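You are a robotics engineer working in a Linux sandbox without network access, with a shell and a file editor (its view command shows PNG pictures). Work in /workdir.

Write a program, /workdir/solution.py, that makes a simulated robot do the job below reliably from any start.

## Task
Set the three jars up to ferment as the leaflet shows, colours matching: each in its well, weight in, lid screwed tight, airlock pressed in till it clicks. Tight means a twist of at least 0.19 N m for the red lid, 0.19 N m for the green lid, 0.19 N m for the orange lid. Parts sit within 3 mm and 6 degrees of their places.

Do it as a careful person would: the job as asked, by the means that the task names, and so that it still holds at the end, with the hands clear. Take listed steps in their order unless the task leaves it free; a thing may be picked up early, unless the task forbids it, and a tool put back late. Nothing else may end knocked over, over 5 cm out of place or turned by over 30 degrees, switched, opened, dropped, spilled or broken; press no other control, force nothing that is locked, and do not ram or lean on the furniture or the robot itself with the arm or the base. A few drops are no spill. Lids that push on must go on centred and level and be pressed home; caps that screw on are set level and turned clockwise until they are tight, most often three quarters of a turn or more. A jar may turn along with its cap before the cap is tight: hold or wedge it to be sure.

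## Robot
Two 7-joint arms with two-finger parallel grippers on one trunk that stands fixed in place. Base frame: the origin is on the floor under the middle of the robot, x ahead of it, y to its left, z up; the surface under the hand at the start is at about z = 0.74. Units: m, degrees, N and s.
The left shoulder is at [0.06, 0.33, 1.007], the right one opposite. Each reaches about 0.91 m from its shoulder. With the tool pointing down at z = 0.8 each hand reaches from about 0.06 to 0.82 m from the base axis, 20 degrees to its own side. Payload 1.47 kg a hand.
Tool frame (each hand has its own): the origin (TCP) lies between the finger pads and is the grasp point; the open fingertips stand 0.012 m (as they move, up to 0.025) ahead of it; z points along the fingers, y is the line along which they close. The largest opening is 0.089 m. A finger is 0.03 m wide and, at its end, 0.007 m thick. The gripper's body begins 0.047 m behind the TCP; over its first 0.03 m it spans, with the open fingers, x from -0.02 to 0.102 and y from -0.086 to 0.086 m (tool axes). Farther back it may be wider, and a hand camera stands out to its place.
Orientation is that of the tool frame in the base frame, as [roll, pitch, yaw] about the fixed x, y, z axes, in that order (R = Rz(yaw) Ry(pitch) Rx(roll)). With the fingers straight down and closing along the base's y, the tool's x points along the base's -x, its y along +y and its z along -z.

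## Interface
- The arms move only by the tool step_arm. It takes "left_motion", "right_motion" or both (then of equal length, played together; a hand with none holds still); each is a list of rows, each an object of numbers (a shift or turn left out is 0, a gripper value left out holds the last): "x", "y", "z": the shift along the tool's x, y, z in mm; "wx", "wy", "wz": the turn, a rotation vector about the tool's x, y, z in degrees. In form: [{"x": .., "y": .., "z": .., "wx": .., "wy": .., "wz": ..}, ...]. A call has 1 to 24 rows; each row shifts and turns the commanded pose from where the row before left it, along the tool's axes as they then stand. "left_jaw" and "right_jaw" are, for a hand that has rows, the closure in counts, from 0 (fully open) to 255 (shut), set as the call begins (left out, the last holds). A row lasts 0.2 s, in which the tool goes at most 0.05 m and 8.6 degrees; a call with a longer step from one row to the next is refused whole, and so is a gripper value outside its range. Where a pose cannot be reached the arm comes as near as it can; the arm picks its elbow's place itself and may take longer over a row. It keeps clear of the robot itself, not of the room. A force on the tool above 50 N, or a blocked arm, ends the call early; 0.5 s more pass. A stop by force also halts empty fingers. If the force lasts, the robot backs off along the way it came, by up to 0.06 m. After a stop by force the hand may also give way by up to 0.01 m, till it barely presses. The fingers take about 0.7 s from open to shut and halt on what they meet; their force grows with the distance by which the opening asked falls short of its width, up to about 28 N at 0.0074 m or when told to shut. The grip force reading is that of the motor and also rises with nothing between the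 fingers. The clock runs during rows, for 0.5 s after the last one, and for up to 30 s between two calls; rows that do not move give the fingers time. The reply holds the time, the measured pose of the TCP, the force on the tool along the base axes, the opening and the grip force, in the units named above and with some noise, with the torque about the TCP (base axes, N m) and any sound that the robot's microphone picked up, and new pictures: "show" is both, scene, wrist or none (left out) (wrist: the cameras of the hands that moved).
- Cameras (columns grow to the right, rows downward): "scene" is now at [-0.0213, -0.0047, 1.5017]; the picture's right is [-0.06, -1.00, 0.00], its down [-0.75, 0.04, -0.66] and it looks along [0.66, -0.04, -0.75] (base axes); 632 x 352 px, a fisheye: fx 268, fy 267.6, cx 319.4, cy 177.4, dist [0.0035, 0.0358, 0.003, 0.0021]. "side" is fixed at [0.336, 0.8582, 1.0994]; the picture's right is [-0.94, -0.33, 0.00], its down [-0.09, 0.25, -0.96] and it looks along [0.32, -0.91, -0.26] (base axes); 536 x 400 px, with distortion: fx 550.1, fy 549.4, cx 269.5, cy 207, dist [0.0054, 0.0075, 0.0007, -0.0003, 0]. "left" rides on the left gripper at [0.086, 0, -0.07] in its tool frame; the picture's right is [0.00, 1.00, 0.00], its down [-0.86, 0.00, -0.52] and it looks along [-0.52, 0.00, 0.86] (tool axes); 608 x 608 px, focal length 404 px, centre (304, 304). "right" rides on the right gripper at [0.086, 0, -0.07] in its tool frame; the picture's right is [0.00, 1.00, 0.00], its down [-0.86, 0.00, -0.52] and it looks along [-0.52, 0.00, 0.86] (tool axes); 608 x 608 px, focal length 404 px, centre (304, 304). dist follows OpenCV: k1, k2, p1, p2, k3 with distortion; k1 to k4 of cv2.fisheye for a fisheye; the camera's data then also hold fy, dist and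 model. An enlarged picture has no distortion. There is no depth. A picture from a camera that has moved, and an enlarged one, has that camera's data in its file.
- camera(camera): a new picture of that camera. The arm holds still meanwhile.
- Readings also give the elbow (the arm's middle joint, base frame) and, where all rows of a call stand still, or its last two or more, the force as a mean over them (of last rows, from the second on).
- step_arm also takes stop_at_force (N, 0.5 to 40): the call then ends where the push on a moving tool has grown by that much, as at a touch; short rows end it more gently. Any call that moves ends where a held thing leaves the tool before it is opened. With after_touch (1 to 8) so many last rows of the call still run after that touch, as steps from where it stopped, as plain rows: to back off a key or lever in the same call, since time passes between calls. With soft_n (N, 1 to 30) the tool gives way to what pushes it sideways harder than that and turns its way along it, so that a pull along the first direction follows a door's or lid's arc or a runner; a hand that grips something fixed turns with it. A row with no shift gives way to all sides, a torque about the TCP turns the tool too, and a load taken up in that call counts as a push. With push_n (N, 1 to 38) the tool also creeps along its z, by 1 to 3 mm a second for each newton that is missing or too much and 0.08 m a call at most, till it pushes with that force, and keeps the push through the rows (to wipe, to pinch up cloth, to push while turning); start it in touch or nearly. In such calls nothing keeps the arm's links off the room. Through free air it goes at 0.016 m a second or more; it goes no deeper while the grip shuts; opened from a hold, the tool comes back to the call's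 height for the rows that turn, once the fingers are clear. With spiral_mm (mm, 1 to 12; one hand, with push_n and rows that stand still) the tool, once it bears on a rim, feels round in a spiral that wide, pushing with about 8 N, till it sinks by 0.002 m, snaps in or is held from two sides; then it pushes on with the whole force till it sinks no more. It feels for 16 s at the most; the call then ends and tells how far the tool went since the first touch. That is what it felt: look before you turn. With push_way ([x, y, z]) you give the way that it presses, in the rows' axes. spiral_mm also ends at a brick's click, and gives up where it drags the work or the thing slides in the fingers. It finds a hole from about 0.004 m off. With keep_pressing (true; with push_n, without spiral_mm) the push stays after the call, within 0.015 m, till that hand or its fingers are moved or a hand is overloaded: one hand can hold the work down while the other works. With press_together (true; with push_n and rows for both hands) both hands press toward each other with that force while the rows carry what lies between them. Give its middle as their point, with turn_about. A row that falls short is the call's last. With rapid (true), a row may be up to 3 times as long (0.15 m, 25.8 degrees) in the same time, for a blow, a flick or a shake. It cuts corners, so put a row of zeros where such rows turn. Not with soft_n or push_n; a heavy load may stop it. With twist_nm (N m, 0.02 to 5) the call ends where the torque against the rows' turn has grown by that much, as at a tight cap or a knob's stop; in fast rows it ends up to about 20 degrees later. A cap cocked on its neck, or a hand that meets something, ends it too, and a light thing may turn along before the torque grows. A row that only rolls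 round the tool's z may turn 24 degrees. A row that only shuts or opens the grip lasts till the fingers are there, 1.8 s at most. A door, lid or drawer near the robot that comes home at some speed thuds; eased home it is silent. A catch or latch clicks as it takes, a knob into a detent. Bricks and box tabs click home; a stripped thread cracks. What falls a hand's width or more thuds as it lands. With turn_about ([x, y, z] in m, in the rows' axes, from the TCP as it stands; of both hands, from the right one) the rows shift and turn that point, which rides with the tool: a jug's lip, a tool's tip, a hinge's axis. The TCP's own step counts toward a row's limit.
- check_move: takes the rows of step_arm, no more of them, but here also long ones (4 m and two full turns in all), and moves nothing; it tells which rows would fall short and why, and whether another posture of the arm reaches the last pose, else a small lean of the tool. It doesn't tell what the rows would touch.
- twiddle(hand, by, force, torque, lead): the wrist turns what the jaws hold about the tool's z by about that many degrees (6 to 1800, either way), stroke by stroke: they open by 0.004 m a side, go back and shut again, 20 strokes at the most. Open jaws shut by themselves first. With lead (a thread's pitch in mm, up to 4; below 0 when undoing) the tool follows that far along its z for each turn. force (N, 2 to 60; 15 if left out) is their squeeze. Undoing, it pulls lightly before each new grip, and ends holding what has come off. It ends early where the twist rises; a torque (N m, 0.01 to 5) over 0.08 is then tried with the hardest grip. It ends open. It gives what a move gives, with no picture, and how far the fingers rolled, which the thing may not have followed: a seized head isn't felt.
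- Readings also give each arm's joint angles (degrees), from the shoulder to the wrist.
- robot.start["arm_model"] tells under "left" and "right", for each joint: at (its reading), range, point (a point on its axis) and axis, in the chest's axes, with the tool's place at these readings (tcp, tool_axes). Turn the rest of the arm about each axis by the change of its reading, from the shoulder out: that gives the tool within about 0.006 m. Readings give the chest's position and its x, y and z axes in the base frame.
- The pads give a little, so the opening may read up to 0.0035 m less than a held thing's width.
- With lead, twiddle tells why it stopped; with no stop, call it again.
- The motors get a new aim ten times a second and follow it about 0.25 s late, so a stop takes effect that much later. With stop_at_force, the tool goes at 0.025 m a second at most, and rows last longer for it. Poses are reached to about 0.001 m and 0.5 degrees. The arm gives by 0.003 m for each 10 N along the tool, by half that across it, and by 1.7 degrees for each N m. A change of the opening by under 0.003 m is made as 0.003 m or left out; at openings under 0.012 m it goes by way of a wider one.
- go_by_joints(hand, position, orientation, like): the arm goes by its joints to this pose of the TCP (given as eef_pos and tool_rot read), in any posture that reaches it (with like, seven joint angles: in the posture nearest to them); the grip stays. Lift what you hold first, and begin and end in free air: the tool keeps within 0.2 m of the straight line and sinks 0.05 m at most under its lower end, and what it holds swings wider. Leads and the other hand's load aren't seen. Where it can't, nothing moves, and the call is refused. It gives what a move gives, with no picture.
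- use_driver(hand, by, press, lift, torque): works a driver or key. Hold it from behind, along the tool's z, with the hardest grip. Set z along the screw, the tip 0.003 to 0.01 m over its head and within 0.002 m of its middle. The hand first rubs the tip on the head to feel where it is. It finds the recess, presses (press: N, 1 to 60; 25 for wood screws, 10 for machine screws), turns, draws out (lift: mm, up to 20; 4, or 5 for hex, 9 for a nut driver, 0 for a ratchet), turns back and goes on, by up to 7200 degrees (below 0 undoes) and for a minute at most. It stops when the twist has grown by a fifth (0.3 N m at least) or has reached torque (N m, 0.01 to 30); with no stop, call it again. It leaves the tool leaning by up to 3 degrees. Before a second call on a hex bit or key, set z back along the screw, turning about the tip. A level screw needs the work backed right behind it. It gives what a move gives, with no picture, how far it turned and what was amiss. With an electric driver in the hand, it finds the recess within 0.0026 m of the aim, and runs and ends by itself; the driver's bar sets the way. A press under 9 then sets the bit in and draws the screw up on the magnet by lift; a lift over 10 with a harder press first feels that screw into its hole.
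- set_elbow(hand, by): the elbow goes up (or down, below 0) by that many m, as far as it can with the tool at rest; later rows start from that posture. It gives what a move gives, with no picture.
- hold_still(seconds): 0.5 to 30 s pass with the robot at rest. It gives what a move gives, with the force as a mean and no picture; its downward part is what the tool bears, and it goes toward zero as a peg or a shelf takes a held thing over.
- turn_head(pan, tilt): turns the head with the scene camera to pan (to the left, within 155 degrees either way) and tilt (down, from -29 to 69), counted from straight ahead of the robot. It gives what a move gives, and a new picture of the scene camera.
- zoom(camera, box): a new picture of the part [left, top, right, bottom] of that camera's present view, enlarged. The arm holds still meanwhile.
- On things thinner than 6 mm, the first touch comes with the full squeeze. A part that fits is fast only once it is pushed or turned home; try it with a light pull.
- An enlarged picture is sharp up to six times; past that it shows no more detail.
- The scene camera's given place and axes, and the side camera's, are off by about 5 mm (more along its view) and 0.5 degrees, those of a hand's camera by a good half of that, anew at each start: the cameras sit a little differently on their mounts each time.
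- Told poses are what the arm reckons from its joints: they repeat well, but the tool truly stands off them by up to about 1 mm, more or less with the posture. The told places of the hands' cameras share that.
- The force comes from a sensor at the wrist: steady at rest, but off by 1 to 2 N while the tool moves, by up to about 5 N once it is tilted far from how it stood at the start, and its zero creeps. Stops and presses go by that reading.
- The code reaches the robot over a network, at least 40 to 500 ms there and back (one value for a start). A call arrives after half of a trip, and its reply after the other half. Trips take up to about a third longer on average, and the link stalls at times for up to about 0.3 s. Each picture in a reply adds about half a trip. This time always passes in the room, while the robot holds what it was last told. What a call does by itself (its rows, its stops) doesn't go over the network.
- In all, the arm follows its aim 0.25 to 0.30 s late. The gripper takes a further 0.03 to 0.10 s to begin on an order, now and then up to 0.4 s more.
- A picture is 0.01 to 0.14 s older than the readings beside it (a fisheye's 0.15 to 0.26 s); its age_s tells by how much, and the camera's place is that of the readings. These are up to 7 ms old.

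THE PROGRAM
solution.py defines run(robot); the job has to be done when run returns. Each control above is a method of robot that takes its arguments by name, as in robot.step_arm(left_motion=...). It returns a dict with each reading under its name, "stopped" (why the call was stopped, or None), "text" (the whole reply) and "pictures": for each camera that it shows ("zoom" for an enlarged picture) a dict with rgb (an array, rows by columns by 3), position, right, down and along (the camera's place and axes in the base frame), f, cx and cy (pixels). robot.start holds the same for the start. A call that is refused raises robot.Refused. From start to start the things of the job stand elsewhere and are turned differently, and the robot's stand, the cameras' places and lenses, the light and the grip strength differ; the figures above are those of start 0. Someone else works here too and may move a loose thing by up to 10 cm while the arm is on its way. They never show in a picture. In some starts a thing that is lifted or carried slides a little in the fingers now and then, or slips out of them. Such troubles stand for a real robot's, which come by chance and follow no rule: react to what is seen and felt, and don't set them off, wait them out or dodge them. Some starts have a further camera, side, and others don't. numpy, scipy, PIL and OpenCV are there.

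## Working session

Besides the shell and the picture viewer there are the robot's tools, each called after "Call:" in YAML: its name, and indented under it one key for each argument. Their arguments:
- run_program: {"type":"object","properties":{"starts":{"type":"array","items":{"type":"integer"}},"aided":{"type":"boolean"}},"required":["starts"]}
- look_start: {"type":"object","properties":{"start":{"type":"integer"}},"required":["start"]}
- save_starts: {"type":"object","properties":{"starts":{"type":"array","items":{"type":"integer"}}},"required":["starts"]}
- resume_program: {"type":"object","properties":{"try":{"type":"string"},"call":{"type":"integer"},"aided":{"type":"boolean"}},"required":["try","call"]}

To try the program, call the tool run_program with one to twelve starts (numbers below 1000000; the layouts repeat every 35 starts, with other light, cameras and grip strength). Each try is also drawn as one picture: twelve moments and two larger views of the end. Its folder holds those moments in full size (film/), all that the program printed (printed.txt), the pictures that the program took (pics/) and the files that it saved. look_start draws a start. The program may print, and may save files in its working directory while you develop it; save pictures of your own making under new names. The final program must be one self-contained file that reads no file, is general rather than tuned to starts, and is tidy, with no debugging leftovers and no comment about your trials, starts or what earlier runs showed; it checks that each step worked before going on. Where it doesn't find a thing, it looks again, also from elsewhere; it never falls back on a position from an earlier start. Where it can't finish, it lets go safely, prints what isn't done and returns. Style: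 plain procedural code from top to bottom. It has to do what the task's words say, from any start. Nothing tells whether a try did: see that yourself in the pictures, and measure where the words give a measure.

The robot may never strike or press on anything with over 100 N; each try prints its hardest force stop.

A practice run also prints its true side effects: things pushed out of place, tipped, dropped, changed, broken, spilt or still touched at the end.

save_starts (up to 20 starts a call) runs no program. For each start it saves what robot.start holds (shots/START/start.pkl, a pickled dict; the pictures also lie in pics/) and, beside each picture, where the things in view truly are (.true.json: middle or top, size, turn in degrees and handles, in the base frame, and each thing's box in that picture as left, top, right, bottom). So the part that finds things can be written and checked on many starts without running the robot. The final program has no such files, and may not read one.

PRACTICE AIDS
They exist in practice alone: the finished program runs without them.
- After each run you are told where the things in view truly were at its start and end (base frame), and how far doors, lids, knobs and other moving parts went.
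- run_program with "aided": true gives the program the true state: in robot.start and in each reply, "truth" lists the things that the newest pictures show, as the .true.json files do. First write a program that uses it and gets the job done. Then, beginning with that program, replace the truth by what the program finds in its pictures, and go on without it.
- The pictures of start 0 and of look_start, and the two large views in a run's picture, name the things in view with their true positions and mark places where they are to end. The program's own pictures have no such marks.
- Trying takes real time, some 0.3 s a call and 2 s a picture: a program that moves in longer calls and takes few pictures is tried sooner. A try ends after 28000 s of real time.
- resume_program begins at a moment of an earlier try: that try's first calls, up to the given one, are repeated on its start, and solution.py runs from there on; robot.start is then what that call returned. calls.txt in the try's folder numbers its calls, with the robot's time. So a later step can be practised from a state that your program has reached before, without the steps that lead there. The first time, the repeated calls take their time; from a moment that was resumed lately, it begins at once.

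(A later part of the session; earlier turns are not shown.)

View /workdir/dev/m.png

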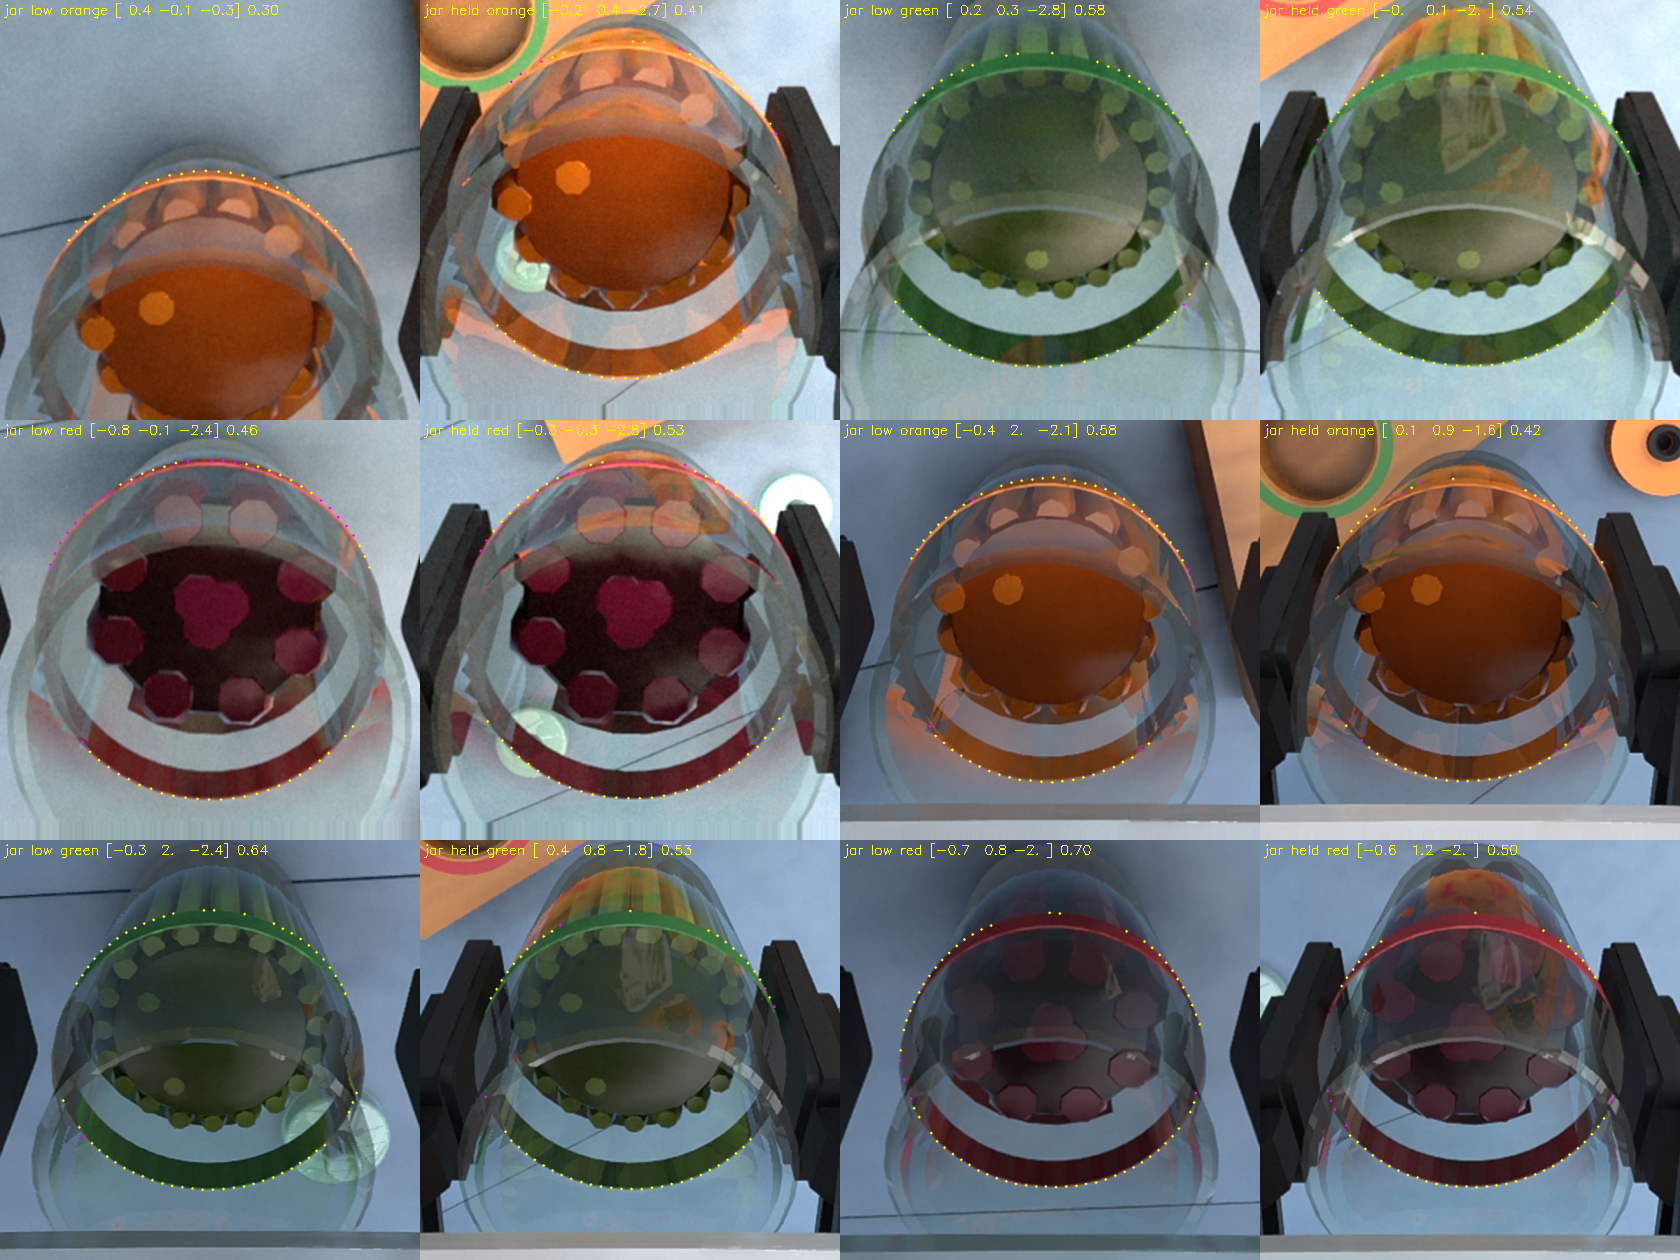

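```bash
cd /workdir && ls && ls dev runs && cat dev/p1_motion.py
```

```text
__pycache__
dev
log.txt
pics
runs
shots
solution.py
start0
dev:
base.py
cal.pkl
col2.py
colors.py
data.py
dims.py
e1.py
e2.py
e3.py
e4.py
e5.py
e6.py
e7.py
e8.py
e9.py
kin.py
lay.py
logger.py
m.png
mont.py
p1_motion.py
pic.py
prof.py
short.py
slides.py
stats.py
t1.py
t2.py
t3.py
t4.py
t5.py
t6.py
v0.py
v1.py
woff.py

runs:
002_start0
003_start0
004_start0
005_start0
006_start0
007_start0
008_start0
008_start11
008_start3
009_start0
009_start3
009_start6
009_start9
010_start0
010_start13
010_start6
011_start0
011_start16
011_start6
012_start1
012_start2
012_start4
012_start7
"""Sets three jars up to ferment: jars into their wells, then weights, lids and airlocks."""
import math

import cv2
import numpy as np
from scipy.optimize import least_squares
from scipy.spatial.transform import Rotation

COLOURS = ("red", "green", "orange")
UP = np.array([0.0, 0.0, 1.0])
TCP = np.zeros(3)

# The robot. A hand's attitude is its heading (where its camera side points) and its lean from
# straight down toward that heading, so the fingers always close along a level line.
SIDE = {"left": 1.0, "right": -1.0}
SHOULDER = {"left": np.array([0.06, 0.33, 1.007]), "right": np.array([0.06, -0.33, 1.007])}
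FULL_GAP = 0.089

# Heights above the table and sizes of the parts, in m.
TABLE = 0.74
BOARD_TOP, WELL_FLOOR, WELL_PITCH = 0.028, 0.008, 0.105
JAR_HEIGHT, JAR_RADIUS, VEG_TOP = 0.108, 0.0315, 0.070
WEIGHT_HEIGHT, KNOB_WIDTH = 0.022, 0.014
LID_SKIRT, LID_HEIGHT, LID_RADIUS = 0.016, 0.020, 0.030
AIRLOCK_HEIGHT, AIRLOCK_FOOT = 0.083, 0.012
RIM = TABLE + WELL_FLOOR + JAR_HEIGHT

state = {}


class Trouble(Exception):
    """A step did not go as it should."""


def at(point, z):
    return np.array([point[0], point[1], z], float)


def apart(a, b):
    return math.hypot(a[0] - b[0], a[1] - b[1])


def way(degrees):
    return np.array([math.cos(math.radians(degrees)), math.sin(math.radians(degrees)), 0.0])


def wrap(degrees):
    return (degrees + 180.0) % 360.0 - 180.0


# ---------------------------------------------------------------------------------------- moving

def call(name, **given):
    reply = getattr(state["robot"], name)(**given)
    if "left_eef_pos" in reply:
        state["reading"] = reply
    return reply


def reading(hand, name):
    return np.array(state["reading"][f"{hand}_{name}"], float)


def measured(hand):
    return reading(hand, "eef_pos"), Rotation.from_euler("xyz", reading(hand, "tool_rot"), degrees=True).as_matrix()


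def attitude(heading, lean):
    return Rotation.from_euler("xyz", [180.0, -lean, heading], degrees=True).as_matrix()


def bearing(hand, point):
    """The heading that points from the shoulder to the point."""
    return math.degrees(math.atan2(point[1] - SHOULDER[hand][1], point[0] - SHOULDER[hand][0]))


def in_reach(hand, tcp, heading, lean, limit=0.630):
    """Whether the wrist stays this near the shoulder."""
    z = attitude(heading, lean)[:, 2]
    to_shoulder = SHOULDER[hand] - (tcp - 0.247 * z)
    along = to_shoulder @ z
    return math.hypot(along, np.linalg.norm(to_shoulder - along * z) - 0.076) <= limit


def least_lean(hand, tcp, off_heading=0.0, limit=0.630):
    for lean in range(60):
        if in_reach(hand, tcp, bearing(hand, tcp) + off_heading, lean, limit):
            return float(lean)
    raise Trouble("it is out of reach")


def fingertip(gap):
    """The middle between the fingertips in the tool frame: they advance as they close."""
    return np.array([0.0, 0.0, math.sqrt(0.055 ** 2 - (0.0355 - (FULL_GAP - gap) / 2) ** 2) - 0.030])


def place_of(hand, point=TCP):
    """Where a point of the tool frame is commanded to be."""
    aim = state[hand]
    return aim["position"] + aim["axes"] @ point


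def follow_reading(hand, share):
    """Draws the record of the commanded pose toward the measured one."""
    aim = state[hand]
    position, axes = measured(hand)
    shift = position - aim["position"]
    turn = Rotation.from_matrix(axes @ aim["axes"].T).as_rotvec()
    aim["position"] = aim["position"] + shift * (1.0 if np.linalg.norm(shift) > 0.0016 else share)
    turn = turn * (1.0 if np.linalg.norm(turn) > 0.012 else share)
    aim["axes"] = Rotation.from_rotvec(turn).as_matrix() @ aim["axes"]


def move(hand, goal, heading=None, lean=None, point=TCP, step=0.04, turn=7.0, gap=None, free=True, **options):
    """Takes a point of the tool frame straight to the goal. A free move has to arrive; any other may be stopped."""
    aim = state[hand]
    start, heading0, lean0 = place_of(hand, point), aim["heading"], aim["lean"]
    heading = heading0 if heading is None else heading
    lean = lean0 if lean is None else lean
    swing = math.hypot(heading - heading0, lean - lean0)
    length = np.linalg.norm(goal - start) + math.radians(swing) * np.linalg.norm(point)
    count = max(1, math.ceil(length / step), math.ceil(swing / turn))
    if gap is not None:
        options[f"{hand}_jaw"] = int(round(255 * (1 - gap / FULL_GAP)))

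    def pose_at(share):
        h, l = heading0 + share * (heading - heading0), lean0 + share * (lean - lean0)
        axes = attitude(h, l)
        return {"position": start + share * (goal - start) - axes @ point, "axes": axes, "heading": h, "lean": l}

    for first in range(0, count, 24):
        last, rows = min(first + 24, count), []
        for k in range(first, last):
            pose = pose_at((k + 1) / count)
            shift = aim["axes"].T @ (pose["position"] - aim["position"]) * 1000
            roll = Rotation.from_matrix(aim["axes"].T @ pose["axes"]).as_rotvec(degrees=True)
            rows.append(dict(zip(("x", "y", "z", "wx", "wy", "wz"), map(float, [*shift, *roll]))))
            aim = pose
        reply = call("step_arm", **{f"{hand}_motion": rows}, **options)
        position, axes = measured(hand)

        def miss(pose):
            off = Rotation.from_matrix(axes @ pose["axes"].T).magnitude()
            return np.linalg.norm(position - pose["position"]) + 0.1 * off

        short = miss(aim) > 0.008
        if reply["stopped"] or (short and free):
            aim = min((pose_at(s) for s in np.linspace(first / count, last / count, 200)), key=miss)
        state[hand] = aim
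        if "now the measured one" in (reply["stopped"] or ""):
            follow_reading(hand, 1.0)
        elif free:
            follow_reading(hand, 0.2)
        if free and (reply["stopped"] or short):
            raise Trouble(f"the {hand} arm did not get through: {reply['stopped'] or 'out of reach'}")
        if reply["stopped"]:
            break
    return reply


def lower(hand, z, point, force, step=0.005, **options):
    """Lowers a point of the tool to a height, or until it meets something; gives the height reached."""
    move(hand, at(place_of(hand, point), z), point=point, step=step, free=False, stop_at_force=force, **options)
    return place_of(hand, point)[2]


def lift(hand, z, point=TCP, step=0.03, **options):
    return move(hand, at(place_of(hand, point), z), point=point, step=step, **options)


def set_gap(hand, gap, **options):
    """Sets the fingers and gives the opening that they reach."""
    jaw = {f"{hand}_motion": [{"z": 0.0}] * 3, f"{hand}_jaw": int(round(255 * (1 - gap / FULL_GAP)))}
    call("step_arm", **jaw, **options)
    return float(reading(hand, "finger_gap"))


def swing_to(hand, position, heading, lean):
    """Goes by the joints into the plain elbow-up posture."""
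    like = [-SIDE[hand] * bearing(hand, position), 0.0, 0.0, 110.0, 0.0, 70.0, 0.0]
    reply = call("go_by_joints", hand=hand, position=[float(v) for v in position],
                 orientation=[180.0, -float(lean), float(heading)], like=like)
    state[hand] = {"position": np.array(position, float), "axes": attitude(heading, lean), "heading": heading, "lean": lean}
    follow_reading(hand, 0.0)
    if reply["stopped"]:
        raise Trouble(f"the {hand} arm did not get through: {reply['stopped']}")


def travel(hand, goal, heading, lean, height, point=TCP, **options):
    """Up to a clear height, across, and down to the goal."""
    if place_of(hand, point)[2] < height - 0.003:
        lift(hand, height, point)
    move(hand, at(goal, max(height, goal[2])), heading, lean, point, **options)
    if goal[2] < height - 0.003:
        move(hand, goal, point=point)


def parking(hand):
    return np.array([0.42, 0.60 * SIDE[hand], 1.0])


def park(hand):
    if np.linalg.norm(place_of(hand) - parking(hand)) > 0.02:
        travel(hand, parking(hand), bearing(hand, parking(hand)), 0.0, min(place_of(hand)[2] + 0.04, 0.97), step=0.045)
```

```bash
cd /workdir && cat dev/v0.py dev/v1.py
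```

```text
import sys; sys.path.insert(0,'/workdir/dev')
exec(open('/workdir/dev/p1_motion.py').read())
from data import *

def project(picture, points):
    ray = points - picture["position"]
    flat = np.stack([ray @ picture["right"], ray @ picture["down"]], -1) / (ray @ picture["along"])[..., None]
    return flat * picture["f"] + [picture["cx"], picture["cy"]]

def sample(image, pixels):
    grid = (pixels - 0.5).astype(np.float32)
    return cv2.remap(image, grid, None, cv2.INTER_LINEAR, borderMode=cv2.BORDER_REPLICATE)

def in_view(picture, pixels, margin=3):
    return ((pixels > margin) & (pixels < np.array(picture["rgb"].shape[1::-1]) - margin)).all(-1)

def ramp(values, low, high):
    return np.clip((values - low) / (high - low), 0.0, 1.0)

def develop(picture):
    picture["smooth"] = cv2.GaussianBlur(picture["rgb"].astype(np.float32), (0, 0), 0.8)
    r, g, b = np.moveaxis(np.log(picture["smooth"] + 6), -1, 0)
    tone = np.dstack([g, r - g, g - b])
    table = (tone[..., 0] > 3.8) & (tone[..., 1] < -0.03) & (tone[..., 2] < -0.04)
    light, warm, yellow = np.moveaxis(tone - np.median(tone[table], 0), -1, 0)
    picture["shows"] = {
        "red": ramp(warm - yellow, 0.35, 0.75),
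        "green": ramp(yellow - 1.5 * warm, 0.4, 0.8),
        "orange": ramp(np.minimum(1.2 * warm, yellow), 0.62, 0.8),
        "red jar": ramp(warm - yellow, 0.05, 0.25),
        "green jar": ramp(np.minimum(yellow - 1.5 * warm, yellow - 0.1), 0.1, 0.3),
        "orange jar": ramp(np.minimum(warm, 1.6 * yellow), 0.35, 0.65),
        "glass": ramp(yellow - warm, 0.04, 0.10) * ramp(yellow, 0.38, 0.28) * ramp(light, -0.65, -0.4),
        "grey": ramp(light, -0.1, -0.35) * ramp(warm, 0.5, 0.35) * ramp(yellow, 0.45, 0.3),
        "dark": ramp(light, -0.3, -0.8) * ramp(warm, 0.8, 0.55) * ramp(yellow, 0.55, 0.35),
    }
    picture['tone']=(light,warm,yellow); picture['hue']=(picture['smooth']/np.median(picture['smooth'][table],0))@np.array([[0,1,0],[0.3,-1,1],[0,0,-1]],np.float32)
    return picture

def circle(foot, axis, radius, height, count=72):
    across = np.cross(axis, [0.6, 0.8, 0.01]); across /= np.linalg.norm(across)
    angles = np.arange(count)[:, None] * 2 * np.pi / count
    outward = np.cos(angles) * across + np.sin(angles) * np.cross(axis, across)
    return foot + height * axis + radius * outward, outward

def find_edges(picture, foot, axis, rim, reach):
    radius, height, inside, facing = rim
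    points, outward = circle(foot, axis, radius, height)
    pixels = project(picture, points)
    normals = (np.roll(pixels, 1, 0) - np.roll(pixels, -1, 0)) @ [[0, -1], [1, 0]]
    normals /= np.linalg.norm(normals, axis=1, keepdims=True)
    normals *= np.sign(((project(picture, points + 0.001 * outward) - pixels) * normals).sum(1))[:, None]
    steps = np.arange(-reach - 1.5, reach + 1.6, 0.5)
    lines = pixels[:, None] + steps[:, None] * normals[:, None]
    colours = sample(picture["smooth"], lines)
    change = np.linalg.norm(colours[:, 4:] - colours[:, :-4], axis=2) / (colours.mean((1, 2))[:, None] + 20)
    own = sample(picture["shows"][inside], lines[:, 2:-2] - 2.5 * normals[:, None])
    best = 1 + (change * (0.15 + own))[:, 1:-1].argmax(1)
    rows=np.arange(len(best))
    for _ in range(2):
        best=np.clip(best+(change[rows,best+1]>change[rows,best])-1*(change[rows,best-1]>change[rows,best]),1,change.shape[1]-2)
    before, peak, after = (change[rows, best + k] for k in (-1, 0, 1))
    fine = 0.5 * (before - after) / np.minimum(before + after - 2 * peak, -1e-6)
    found = pixels + (steps[best + 2] + 0.5 * np.clip(fine, -1, 1))[:, None] * normals
    sight = picture["position"] - points
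    visible = in_view(picture, pixels, reach + 2) & (facing * (outward * sight).sum(1) >= 0)
    clear = visible & (peak > 0.08) & (peak >= np.maximum(before, after)) & (own[rows, best] > 0.25)
    return found, normals, visible, clear

def fit(picture, foot, axis, rims, free, reaches=(6,3,2)):
    """free: list of 3-vectors for shifts; 'r' free radius"""
    free=np.array(free); p=np.zeros(len(free))
    for reach in reaches:
        found, normals, visible, clear = map(np.concatenate, zip(*(find_edges(picture, foot + p@free, axis, rim, reach) for rim in rims)))
        base=np.concatenate([circle(foot, axis, *rim[:2])[0] for rim in rims])
        if clear.sum()<10: return foot,0,9
        def misses(p): return ((project(picture, base + p@free) - found) * normals).sum(1)[clear]
        p = least_squares(misses, p, loss="cauchy", f_scale=reach/6, x_scale=0.001).x
    m=misses(p); inl=np.abs(m)<0.7
    picture['_dbg']=(found[clear],inl)
    return foot+p@free, inl.sum()/visible.sum(), m[inl].std()

def likeness(picture, places, inside, inner, outer):
    def mean(circles):
        offsets=np.concatenate([circle(np.zeros(3),UP,r,h,12)[0] for r,h in circles])
        px=project(picture,places[:,None]+offsets)
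        return (sample(picture['shows'][inside],px)*in_view(picture,px,0)).mean(1)
    return mean(inner)-mean(outer)
def grid(c,half,step):
    g=np.arange(-half,half+1e-9,step); return c+np.stack([*np.meshgrid(g,g),0*np.add.outer(g,g)],-1).reshape(-1,3)
XYZ=np.eye(3); XY=XYZ[:2]
def corrected(pic,m):
    A=np.stack([pic['right'],pic['down'],pic['along']],1); B=A@Rotation.from_rotvec(m[3:6]).as_matrix()
    return dict(pic,position=pic['position']+A@m[:3],right=B[:,0],down=B[:,1],along=B[:,2],f=pic['f']*(1+(m[6] if len(m)>6 else 0)))
def calibrate(P,hand,verbose=False,ff=False):
    obs=[]
    for p in P:
        if p['tag']!='spin' or p['hand']!=hand: continue
        pic=develop(p['pic']); b=tr(P[0],'jar board')
        for k,c in enumerate(COLOURS):
            g=at(np.array(b['centre'])+way(b['yaw'])*0.105*(k-1),0.768)
            if not in_view(pic,project(pic,circle(g,UP,0.0435,0)[0])).mean()>0.7: continue
            G=grid(g,0.012,0.001); s=likeness(pic,G,c,[(0.040,0)],[(0.032,0),(0.048,0)])
            f,sup,sd=fit(pic,G[s.argmax()],UP,[(0.0435,0,c,0)],XYZ)
            if verbose: print('  ',c,round(s.max(),2),((f-g)*1000).round(1),round(sup,2),round(sd,2))
            if sup>0.55: obs.append((pic,k,project(pic,f),np.linalg.norm(f-pic['position'])))
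    def res(v):
        m=np.r_[v[:6],v[9:]]; return np.concatenate([project(corrected(pic,m),at(v[6:8],0.768)+way(v[8])*0.105*(k-1))-uv for pic,k,uv,d in obs])
    s=least_squares(res,np.r_[np.zeros(6),b['centre'][:2],b['yaw'],[0]*ff],x_scale=[.001]*3+[.005]*3+[.001,.001,1]+[.01]*ff,loss='soft_l1',f_scale=0.5)
    v=s.x; m=np.r_[v[:6],v[9:]]
    sc=np.mean([np.linalg.norm(at(v[6:8],0.768)+way(v[8])*0.105*(k-1)-corrected(pic,m)['position'])/d for pic,k,uv,d in obs])
    sd=np.sqrt(np.diag(np.linalg.inv(s.jac.T@s.jac)))*0.3
    return m,dict(n=len(obs),rms=s.fun.std(),board=(v[6:8]-b['centre'][:2])*1000,yaw=v[8]-b['yaw'],r=0.0435*sc,sd=sd)
if __name__=='__main__':
    for r in RUNS:
        P=load(r)
        for h in('right','left'):
            m,i=calibrate(P,h,verbose=r==RUNS[0] and h=='right')
            print(r,h[0],(m[:3]*1000).round(1),np.degrees(m[3:6]).round(2),'n',i['n'],'rms %.2f'%i['rms'],i['board'].round(1),'%.1f'%i['yaw'],'r %.5f'%i['r'])
    print(i['sd'][:3]*1000,np.degrees(i['sd'][3:6]))
from dims import *
def outline(picture, foot, axis, profile, count=90):
    """Points evenly round the silhouette of a convex turned part, and their outward normals in the picture."""
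    points = np.concatenate([circle(foot, axis, radius, height)[0] for radius, height in profile])
    hull = cv2.convexHull(project(picture, points).astype(np.float32), returnPoints=False)[:, 0]
    loop = points[np.append(hull, hull[0])]
    run = np.append(0, np.cumsum(np.linalg.norm(np.diff(project(picture, loop), axis=0), axis=1)))
    points = np.stack([np.interp(np.arange(count) * run[-1] / count, run, c) for c in loop.T], 1)
    pixels = project(picture, points)
    normals = (np.roll(pixels, -1, 0) - np.roll(pixels, 1, 0)) @ [[0, -1], [1, 0]]
    return points, normals / np.linalg.norm(normals, axis=1, keepdims=True)

def find_edges(picture, foot, axis, part, reach):
    profile, look = part
    points, normals = outline(picture, foot, axis, profile)
    pixels = project(picture, points)
    steps = np.arange(-reach - 3, reach + 3.1, 0.5)
    lines = pixels[:, None] + steps[:, None] * normals[:, None]
    colours, own = sample(picture["hue"], lines), sample(picture["shows"][look], lines)
    change = np.linalg.norm(colours[:, 7:-3] - colours[:, 3:-7], axis=2)
    ends = own[:, :-10] - own[:, 10:]
    best = 1 + (change * (0.1 + np.maximum(ends,0)))[:, 1:-1].argmax(1)
    rows = np.arange(len(best))
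    for _ in range(2):
        best = np.clip(best + np.argmax([change[rows, best + k] for k in (-1, 0, 1)], 0) - 1, 1, change.shape[1] - 2)
    before, peak, after = (change[rows, best + k] for k in (-1, 0, 1))
    fine = 0.5 * (before - after) / np.minimum(before + after - 2 * peak, -1e-6)
    found = pixels + (steps[best + 5] + 0.5 * np.clip(fine, -1, 1))[:, None] * normals
    visible = in_view(picture, pixels, reach + 2)
    clear = visible & (peak > 0.025) & (peak >= np.maximum(before, after)) & (ends[rows, best] > 0.15)
    return points[clear], normals[clear], found[clear], visible

def fit(picture, foot, axis, parts, shifts, turns=(), reaches=(6,3,2)):
    shifts=np.array(shifts); turns=np.reshape(turns,(-1,3))
    for reach in reaches:
        points, normals, found, visible = map(np.concatenate, zip(*(find_edges(picture, foot, axis, part, reach) for part in parts)))
        if len(points)<12: return foot,axis,0,9
        rates=np.concatenate([np.repeat(shifts[:,None],len(points),1),np.cross(turns[:,None],points-foot)*30])
        def misses(p): return ((project(picture, points + np.tensordot(p,rates,1)) - found) * normals).sum(1)
        s = least_squares(misses, np.zeros(len(rates)), loss="cauchy", f_scale=reach/6, x_scale=0.001)
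        foot=foot+s.x[:len(shifts)]@shifts; axis=Rotation.from_rotvec(s.x[len(shifts):]@turns*30).apply(axis)
    m=s.fun; inl=np.abs(m)<0.8
    picture['_dbg']=(found,inl,m)
    return foot,axis, inl.sum()/visible.sum(), m[inl].std()
def show(pic,size=260,gain=1.5):
    f,inl,m=pic['_dbg']; c=(f.min(0)+f.max(0))/2; k=2
    im=cv2.resize(cv2.convertScaleAbs(cv2.getRectSubPix(pic['rgb'],(size,size),tuple(map(float,c-0.5))),alpha=gain),None,fx=k,fy=k,interpolation=cv2.INTER_CUBIC)
    for (u,v),i in zip((f-c+size/2)*k,inl): cv2.circle(im,(int(u),int(v)),2,(255,255,0) if i else (255,0,255),-1)
    return im
```

```bash
cd /workdir && cat dev/logger.py dev/e8.py dev/data.py dev/dims.py dev/short.py
```

```text
# ---- development only
import pickle, os
np.set_printoptions(precision=4,suppress=True,linewidth=200)
LOGF=open('log.txt','w'); PICS=[]
def log(*a): print(*a,file=LOGF,flush=True)
class Proxy:
    def __init__(s,r): s.r=r; s.start=r.start; s.Refused=r.Refused; s.n=0; s.truth=r.start.get('truth')
    def __getattr__(s,name):
        def f(**kw):
            s.n+=1
            try: r=getattr(s.r,name)(**kw)
            except Exception as e: log(s.n,name,'REFUSED',e); raise
            if r.get('truth'): s.truth=r['truth']
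            h=kw.get('hand') or ('left' if 'left_motion' in kw else 'right' if 'right_motion' in kw else None)
            ex=[l[:260].replace("the commanded pose now lies on the row's line, as far along as the tool got",'') for l in r['text'].split('\n') if not l.startswith(('left_','right_','chest','head','t:','stops so far')) and 'joints allow' not in l and 'times; it has' not in l]
            j=lambda v:' '.join(map(str,v))
            if h and h+'_eef_pos' in r: log(s.n,r['t'],h[0],j(r[h+'_eef_pos']),'|',j(r[h+'_tool_rot']),'F',j(r[h+'_contact_force']),'T',j(r[h+'_wrist_torque']),'g',r[h+'_finger_gap'],'q',j(int(x) for x in r[h+'_joint angles']),*ex)
            elif name!='camera': log(s.n,name,*ex)
            return r
        return f
def true(name,near=None):
    c=[t for t in state['robot'].truth if t['name']==name]
    if near is not None: c.sort(key=lambda t:apart(t['centre'],near))
    return c[0]
def logtruth(*names):
    for t in state['robot'].truth:
        if any(n in t['name'] for n in names): log('   TRUE',t['name'],t['centre'],t['yaw'],t['tilt'],t['foot_top_z'])
JN={'red':'beet jar','green':'bean jar','orange':'carrot jar'}
def snap(h,tag):
    r=call('camera',camera=h); 
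    if 'lid t' not in tag: PICS.append(dict(tag=tag,hand=h,pic=r['pictures'][h],truth=r['truth'],n=state['robot'].n)); log('SNAP',len(PICS)-1,tag)
def head(tag,box):
    r=call('zoom',camera='scene',box=box); PICS.append(dict(tag=tag,hand='scene',pic=r['pictures']['zoom'],truth=r['truth'],n=state['robot'].n)); log('SNAP',len(PICS)-1,tag)
def C(name,near=None): return np.array(true(name,near)['centre'])
def well(c):
    b=true('jar board'); return np.array(b['centre'])+way(b['yaw'])*WELL_PITCH*(COLOURS.index(c)-1)
def work():
    for h in ('right','left'): swing_to(h,parking(h),bearing(h,parking(h)),0.0)
    call('turn_head',pan=0,tilt=48)
    head('head',[180,40,460,320]); head('headL',[170,90,350,270]); head('headR',[290,90,470,270])
    ALL=state['robot'].truth
    for h in ('right','left'):
        c=at(well('green'),0.97)+[-0.075,0.03*SIDE[h],0]; a=bearing(h,c)
        move(h,c+[0.0,0.12*SIDE[h],0],a,15); snap(h,'spin')
        for sp in (-120,0,120):
            move(h,c,a+sp,0,turn=8.4); snap(h,'spin')
        move(h,c,a,0,turn=8.4)
        if h=='right': park(h)
    h='left'
    for c in ('orange','green','red'):
        j=C(JN[c]); w=well(c); t=max(15,least_lean(h,at(j,0.90)),least_lean(h,at(w,0.94)))
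        travel(h,at(j,0.895),bearing(h,j),t,0.92,gap=FULL_GAP); snap(h,'jar '+c)
        j=C(JN[c]); move(h,at(j,0.895)); lower(h,0.83,TCP,6,step=0.01); snap(h,'jar low '+c)
        set_gap(h,0); travel(h,at(w,0.865),bearing(h,w),t,0.95,step=0.03); snap(h,'jar held '+c)
        lower(h,0.83,TCP,4); set_gap(h,FULL_GAP); lift(h,0.91); snap(h,'jar set '+c); logtruth('jar')
    ws=sorted([np.array(t['centre']) for t in ALL if 'weight' in t['name']],key=lambda p:-p[1])
    tip=fingertip(KNOB_WIDTH)
    for c,w in zip(('red','orange','green'),ws):
        h='left' if c=='red' else 'right'
        if c=='orange': park('left')
        j=C(JN[c]); t=least_lean(h,at(j,0.905),limit=0.638)
        if not in_reach(h,at(w,0.80),bearing(h,w),t,0.64): log('skip weight'); continue
        travel(h,at(w,0.80),bearing(h,w),t,0.87,tip,gap=0.04); snap(h,'weight')
        w=C('glass weight',w); move(h,at(w,0.775),point=tip); lower(h,0.757,tip,5); snap(h,'weight low')
        set_gap(h,0); a=bearing(h,j)
        travel(h,at(j,0.885)-0.04*way(a),a,t,0.885,tip); snap(h,'weight held '+c)
        move(h,at(j,0.878),point=tip); snap(h,'weight over '+c)
        lower(h,0.8362,tip,3); set_gap(h,0.019); lift(h,0.88,tip,step=0.015); snap(h,'weight set '+c); logtruth('weight',JN[c])
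    park('left'); h='right'; tip=fingertip(0.06)
    for c in ('orange','green','red'):
        s=C(c+' lid'); j=C(JN[c]); t=least_lean(h,at(j,0.90),45,limit=0.638); pt=tip-attitude(0,t).T@UP*(0.003+0.015*math.sin(math.radians(t)))
        travel(h,at(s,0.79),bearing(h,s),t,0.88,pt,gap=FULL_GAP); snap(h,'lid '+c)
        s=C(c+' lid'); move(h,at(s,0.77),point=pt); lower(h,0.74,pt,6); snap(h,'lid low '+c); set_gap(h,0)
        a=bearing(h,j)
        travel(h,at(j,0.885)-0.04*way(a),a,t,0.885,pt); snap(h,'lid held '+c)
        j=C(JN[c]); move(h,at(j,0.863),a+45,point=pt); snap(h,'lid over '+c)
        lower(h,0.845,pt,3,step=0.002); snap(h,'lid on '+c); logtruth('weight',JN[c],c+' lid')
        for dx,dy in ((1,0),(0,1),(-1,0),(0,-1),(1,1),(-1,1),(-1,-1),(1,-1)):
            if place_of(h,pt)[2]<0.8525: break
            move(h,at(j,0.859),point=pt); move(h,at(j+0.0012*np.array([dx,dy,0]),0.859),point=pt); lower(h,0.845,pt,3,step=0.002)
        j=place_of(h,pt); z=0.849; tight=False
        for k in range(9):
            d=0.002 if k<1 else 0.0045
            move(h,at(j,z-d),point=pt,step=0.003,free=False); z-=0.001
            r=move(h,at(j,z-d),a-45,point=pt,turn=7,free=False,twist_nm=0.1)
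            snap(h,'lid turn '+c); logtruth(JN[c],c+' lid')
            if r['stopped']: break
            move(h,at(j,z),point=pt,free=False)
            set_gap(h,0.074); move(h,at(j,z),a+45,point=pt,turn=8.4); set_gap(h,0)
        set_gap(h,0.074); move(h,at(j,z),a+20,point=pt,turn=8.4); set_gap(h,0)
        move(h,at(j,z-0.0045),point=pt,step=0.003,free=False)
        for i in range(12):
            move(h,at(j,z-0.0045),state[h]['heading']-4,point=pt,turn=2,free=False); call('hold_still',seconds=0.5)
            log('   torque',reading(h,'wrist_torque'),reading(h,'contact_force'))
            if reading(h,'wrist_torque')[2]>0.29: break
        snap(h,'lid tight '+c); logtruth(JN[c],c+' lid')
        move(h,at(j,z),state[h]['heading']+0.5,point=pt,free=False)
        set_gap(h,FULL_GAP); lift(h,0.92); snap(h,'lid set '+c); logtruth('weight',JN[c],c+' lid')
    head('labels',[270,125,370,205])
    for c in ('red','green','orange'):
        s=C(c+' airlock'); j=C(JN[c]); t=max(20,least_lean(h,at(j,0.96)))
        travel(h,at(s,0.89),bearing(h,s),t,0.97,gap=0.055); snap(h,'airlock '+c)
        s=C(c+' airlock'); move(h,at(s,0.87)); lower(h,0.825,TCP,5,step=0.01); snap(h,'airlock low '+c); set_gap(h,0)
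        lift(h,0.86,step=0.008); a=bearing(h,j)
        travel(h,at(j,0.955)-0.03*way(a),a,t,0.955); snap(h,'airlock held '+c)
        j=C(c+' lid'); move(h,at(j,0.945)); snap(h,'airlock over '+c)
        lower(h,0.92,TCP,3,step=0.002); snap(h,'airlock touch '+c); logtruth(c+' ')
        for f in range(14):
            move(h,place_of(h)-0.0015*UP,free=False)
            if reading(h,'contact_force')[2]>45: break
            if 'click' in state['reading']['text']: break
        snap(h,'airlock in '+c); logtruth(c+' '); set_gap(h,0.055); lift(h,0.98); snap(h,'airlock set '+c); logtruth('weight',JN[c],c+' ')
    park(h); head('end',[270,115,370,205]); logtruth('')
def run(robot):
    state['robot']=Proxy(robot); state['reading']=robot.start
    try: work()
    finally: pickle.dump(PICS,open('pics.pkl','wb'))
import pickle,numpy as np,cv2
def load(run):
    P=pickle.load(open(f'/workdir/runs/{run}/pics.pkl','rb'))
    for p in P:
        p['pic']={k:(np.array(v,float) if isinstance(v,(list,tuple)) and k in('position','right','down','along') else v) for k,v in p['pic'].items()}
    return P
def sheet(ims,cols,size,names=None,out='/workdir/dev/m.png'):
    T=[]
    for i,im in enumerate(ims):
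        k=size/max(im.shape[:2]); im=cv2.resize(np.ascontiguousarray(im[...,::-1]),None,fx=k,fy=k,interpolation=cv2.INTER_AREA if k<1 else cv2.INTER_CUBIC)
        c=np.zeros((size,size,3),np.uint8); c[:im.shape[0],:im.shape[1]]=im[:size,:size]
        if names: cv2.putText(c,str(names[i]),(4,14),0,0.45,(0,255,255),1)
        T.append(c)
    while len(T)%cols: T.append(np.zeros((size,size,3),np.uint8))
    cv2.imwrite(out,np.vstack([np.hstack(T[i:i+cols]) for i in range(0,len(T),cols)]))
JN={'red':'beet jar','green':'bean jar','orange':'carrot jar'}
def tool(pic):
    y=pic['right']; z=0.8572*pic['along']-0.515*pic['down']; x=np.cross(y,z); R=np.stack([x,y,z],1)
    return pic['position']-R@np.array([0.086,0,-0.07]),R
RUNS=['009_start0','009_start3','009_start6','009_start9','010_start0','010_start6','010_start13','011_start0','011_start6','011_start16']
def tr(p,name,near=None):
    c=[t for t in p['truth'] if t['name']==name]
    if not c: return None
    if near is not None: c.sort(key=lambda t:np.hypot(*(np.array(t['centre'])-near)[:2]))
    return c[0]
from v0 import *
import pickle,os,collections
CAL={}
if os.path.exists('/workdir/dev/cal.pkl'): CAL=pickle.load(open('/workdir/dev/cal.pkl','rb'))
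def calibrated(r):
    P=load(r)
    for h in('left','right'):
        if (r,h) not in CAL: CAL[r,h]=calibrate(P,h)[0]; pickle.dump(CAL,open('/workdir/dev/cal.pkl','wb'))
    for p in P:
        if p['hand']!='scene': p['tool']=tool(p['pic']); p['pic']=corrected({k:v for k,v in p['pic'].items() if k not in('shows','smooth','tone')},CAL[r,p['hand']])
    return P
if __name__=='__main__':
  S=collections.defaultdict(list)
  def one(key,pic,foot,rims):
    f,sup,sd=fit(pic,foot,UP,rims,XYZ,(5,3,2))
    if sup<0.4: S[key].append([np.nan]*5); return
    c=f+rims[0][1]*UP; z=foot[2]+rims[0][1]; k=(z-pic['position'][2])/(c[2]-pic['position'][2]); c2=pic['position']+(c-pic['position'])*k
    v=(foot-pic['position'])[:2]; tan=np.linalg.norm(v)/(pic['position'][2]-z); v/=np.linalg.norm(v)
    S[key].append([rims[0][0]*k*1000,(c2-foot)[:2]@v*1000,tan,sup,sd])
  for r in RUNS:
    for p in calibrated(r):
        w=p['tag'].split(); c=w[-1]
        if p['hand']=='scene' or 'held' in w or 'over' in w: continue
        pic=develop(dict(p['pic']))
        if w[0]=='lid' and (len(w)==2 or w[1] in('low','set')):
            o=tr(p,c+' lid'); f=at(o['centre'],o['foot_top_z'][0]); k=' '.join(w[:-1])
            one(k+' top',pic,f,[(0.030,0.016,c,0)]); one(k+' grom',pic,f,[(0.0105,0.020,'dark',-1)]); one(k+' sil',pic,f,[(0.030,0.016,c,-1),(0.030,0.0,c,1)])
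        if w[0]=='weight' and (len(w)==1 or w[1] in('low','set')):
            o=tr(p,'glass weight',p['tool'][0]); f=at(o['centre'],o['foot_top_z'][0]); k=' '.join(w[:2])
            one(k+' top',pic,f,[(0.021,0.010,'glass',-1)]); one(k+' sil',pic,f,[(0.021,0.010,'glass',-1),(0.021,0.0,'glass',1)])
        if w[0]=='airlock' and (len(w)==2 or w[1] in('low','set')):
            o=tr(p,c+' airlock'); f=at(o['centre'],o['foot_top_z'][0]); k=' '.join(w[:-1])
            one(k+' top',pic,f,[(0.0165,0.083,c,0)])
  for k,v in S.items():
    v=np.array(v); print(f'{k:18s}{len(v):3d} fail{np.isnan(v[:,0]).sum():2d}',' | '.join(f'{a:.2f}±{b:.2f}' for a,b in zip(np.nanmean(v,0),np.nanstd(v,0))))
import sys,re
f,a=sys.argv[1],sys.argv[2]; n=int(sys.argv[3]) if len(sys.argv)>3 else 60; skip=sys.argv[4] if len(sys.argv)>4 else 'XXXX'
L=open(f'/workdir/runs/{f}/log.txt').read().split('\n'); i=next(k for k,l in enumerate(L) if a in l)
for l in L[i:i+n]:
    if re.search(skip,l): continue
    l=re.sub(r' q( -?\d+){7}','',l); l=re.sub(r'^(\d+) [\d.]+ ',r'\1 ',l); l=re.sub(r'(?<![0-9])0\.','.',l).replace('   TRUE','  T').replace(' (right hand)','').replace(' (left hand)','')
    print(l[:170])
```

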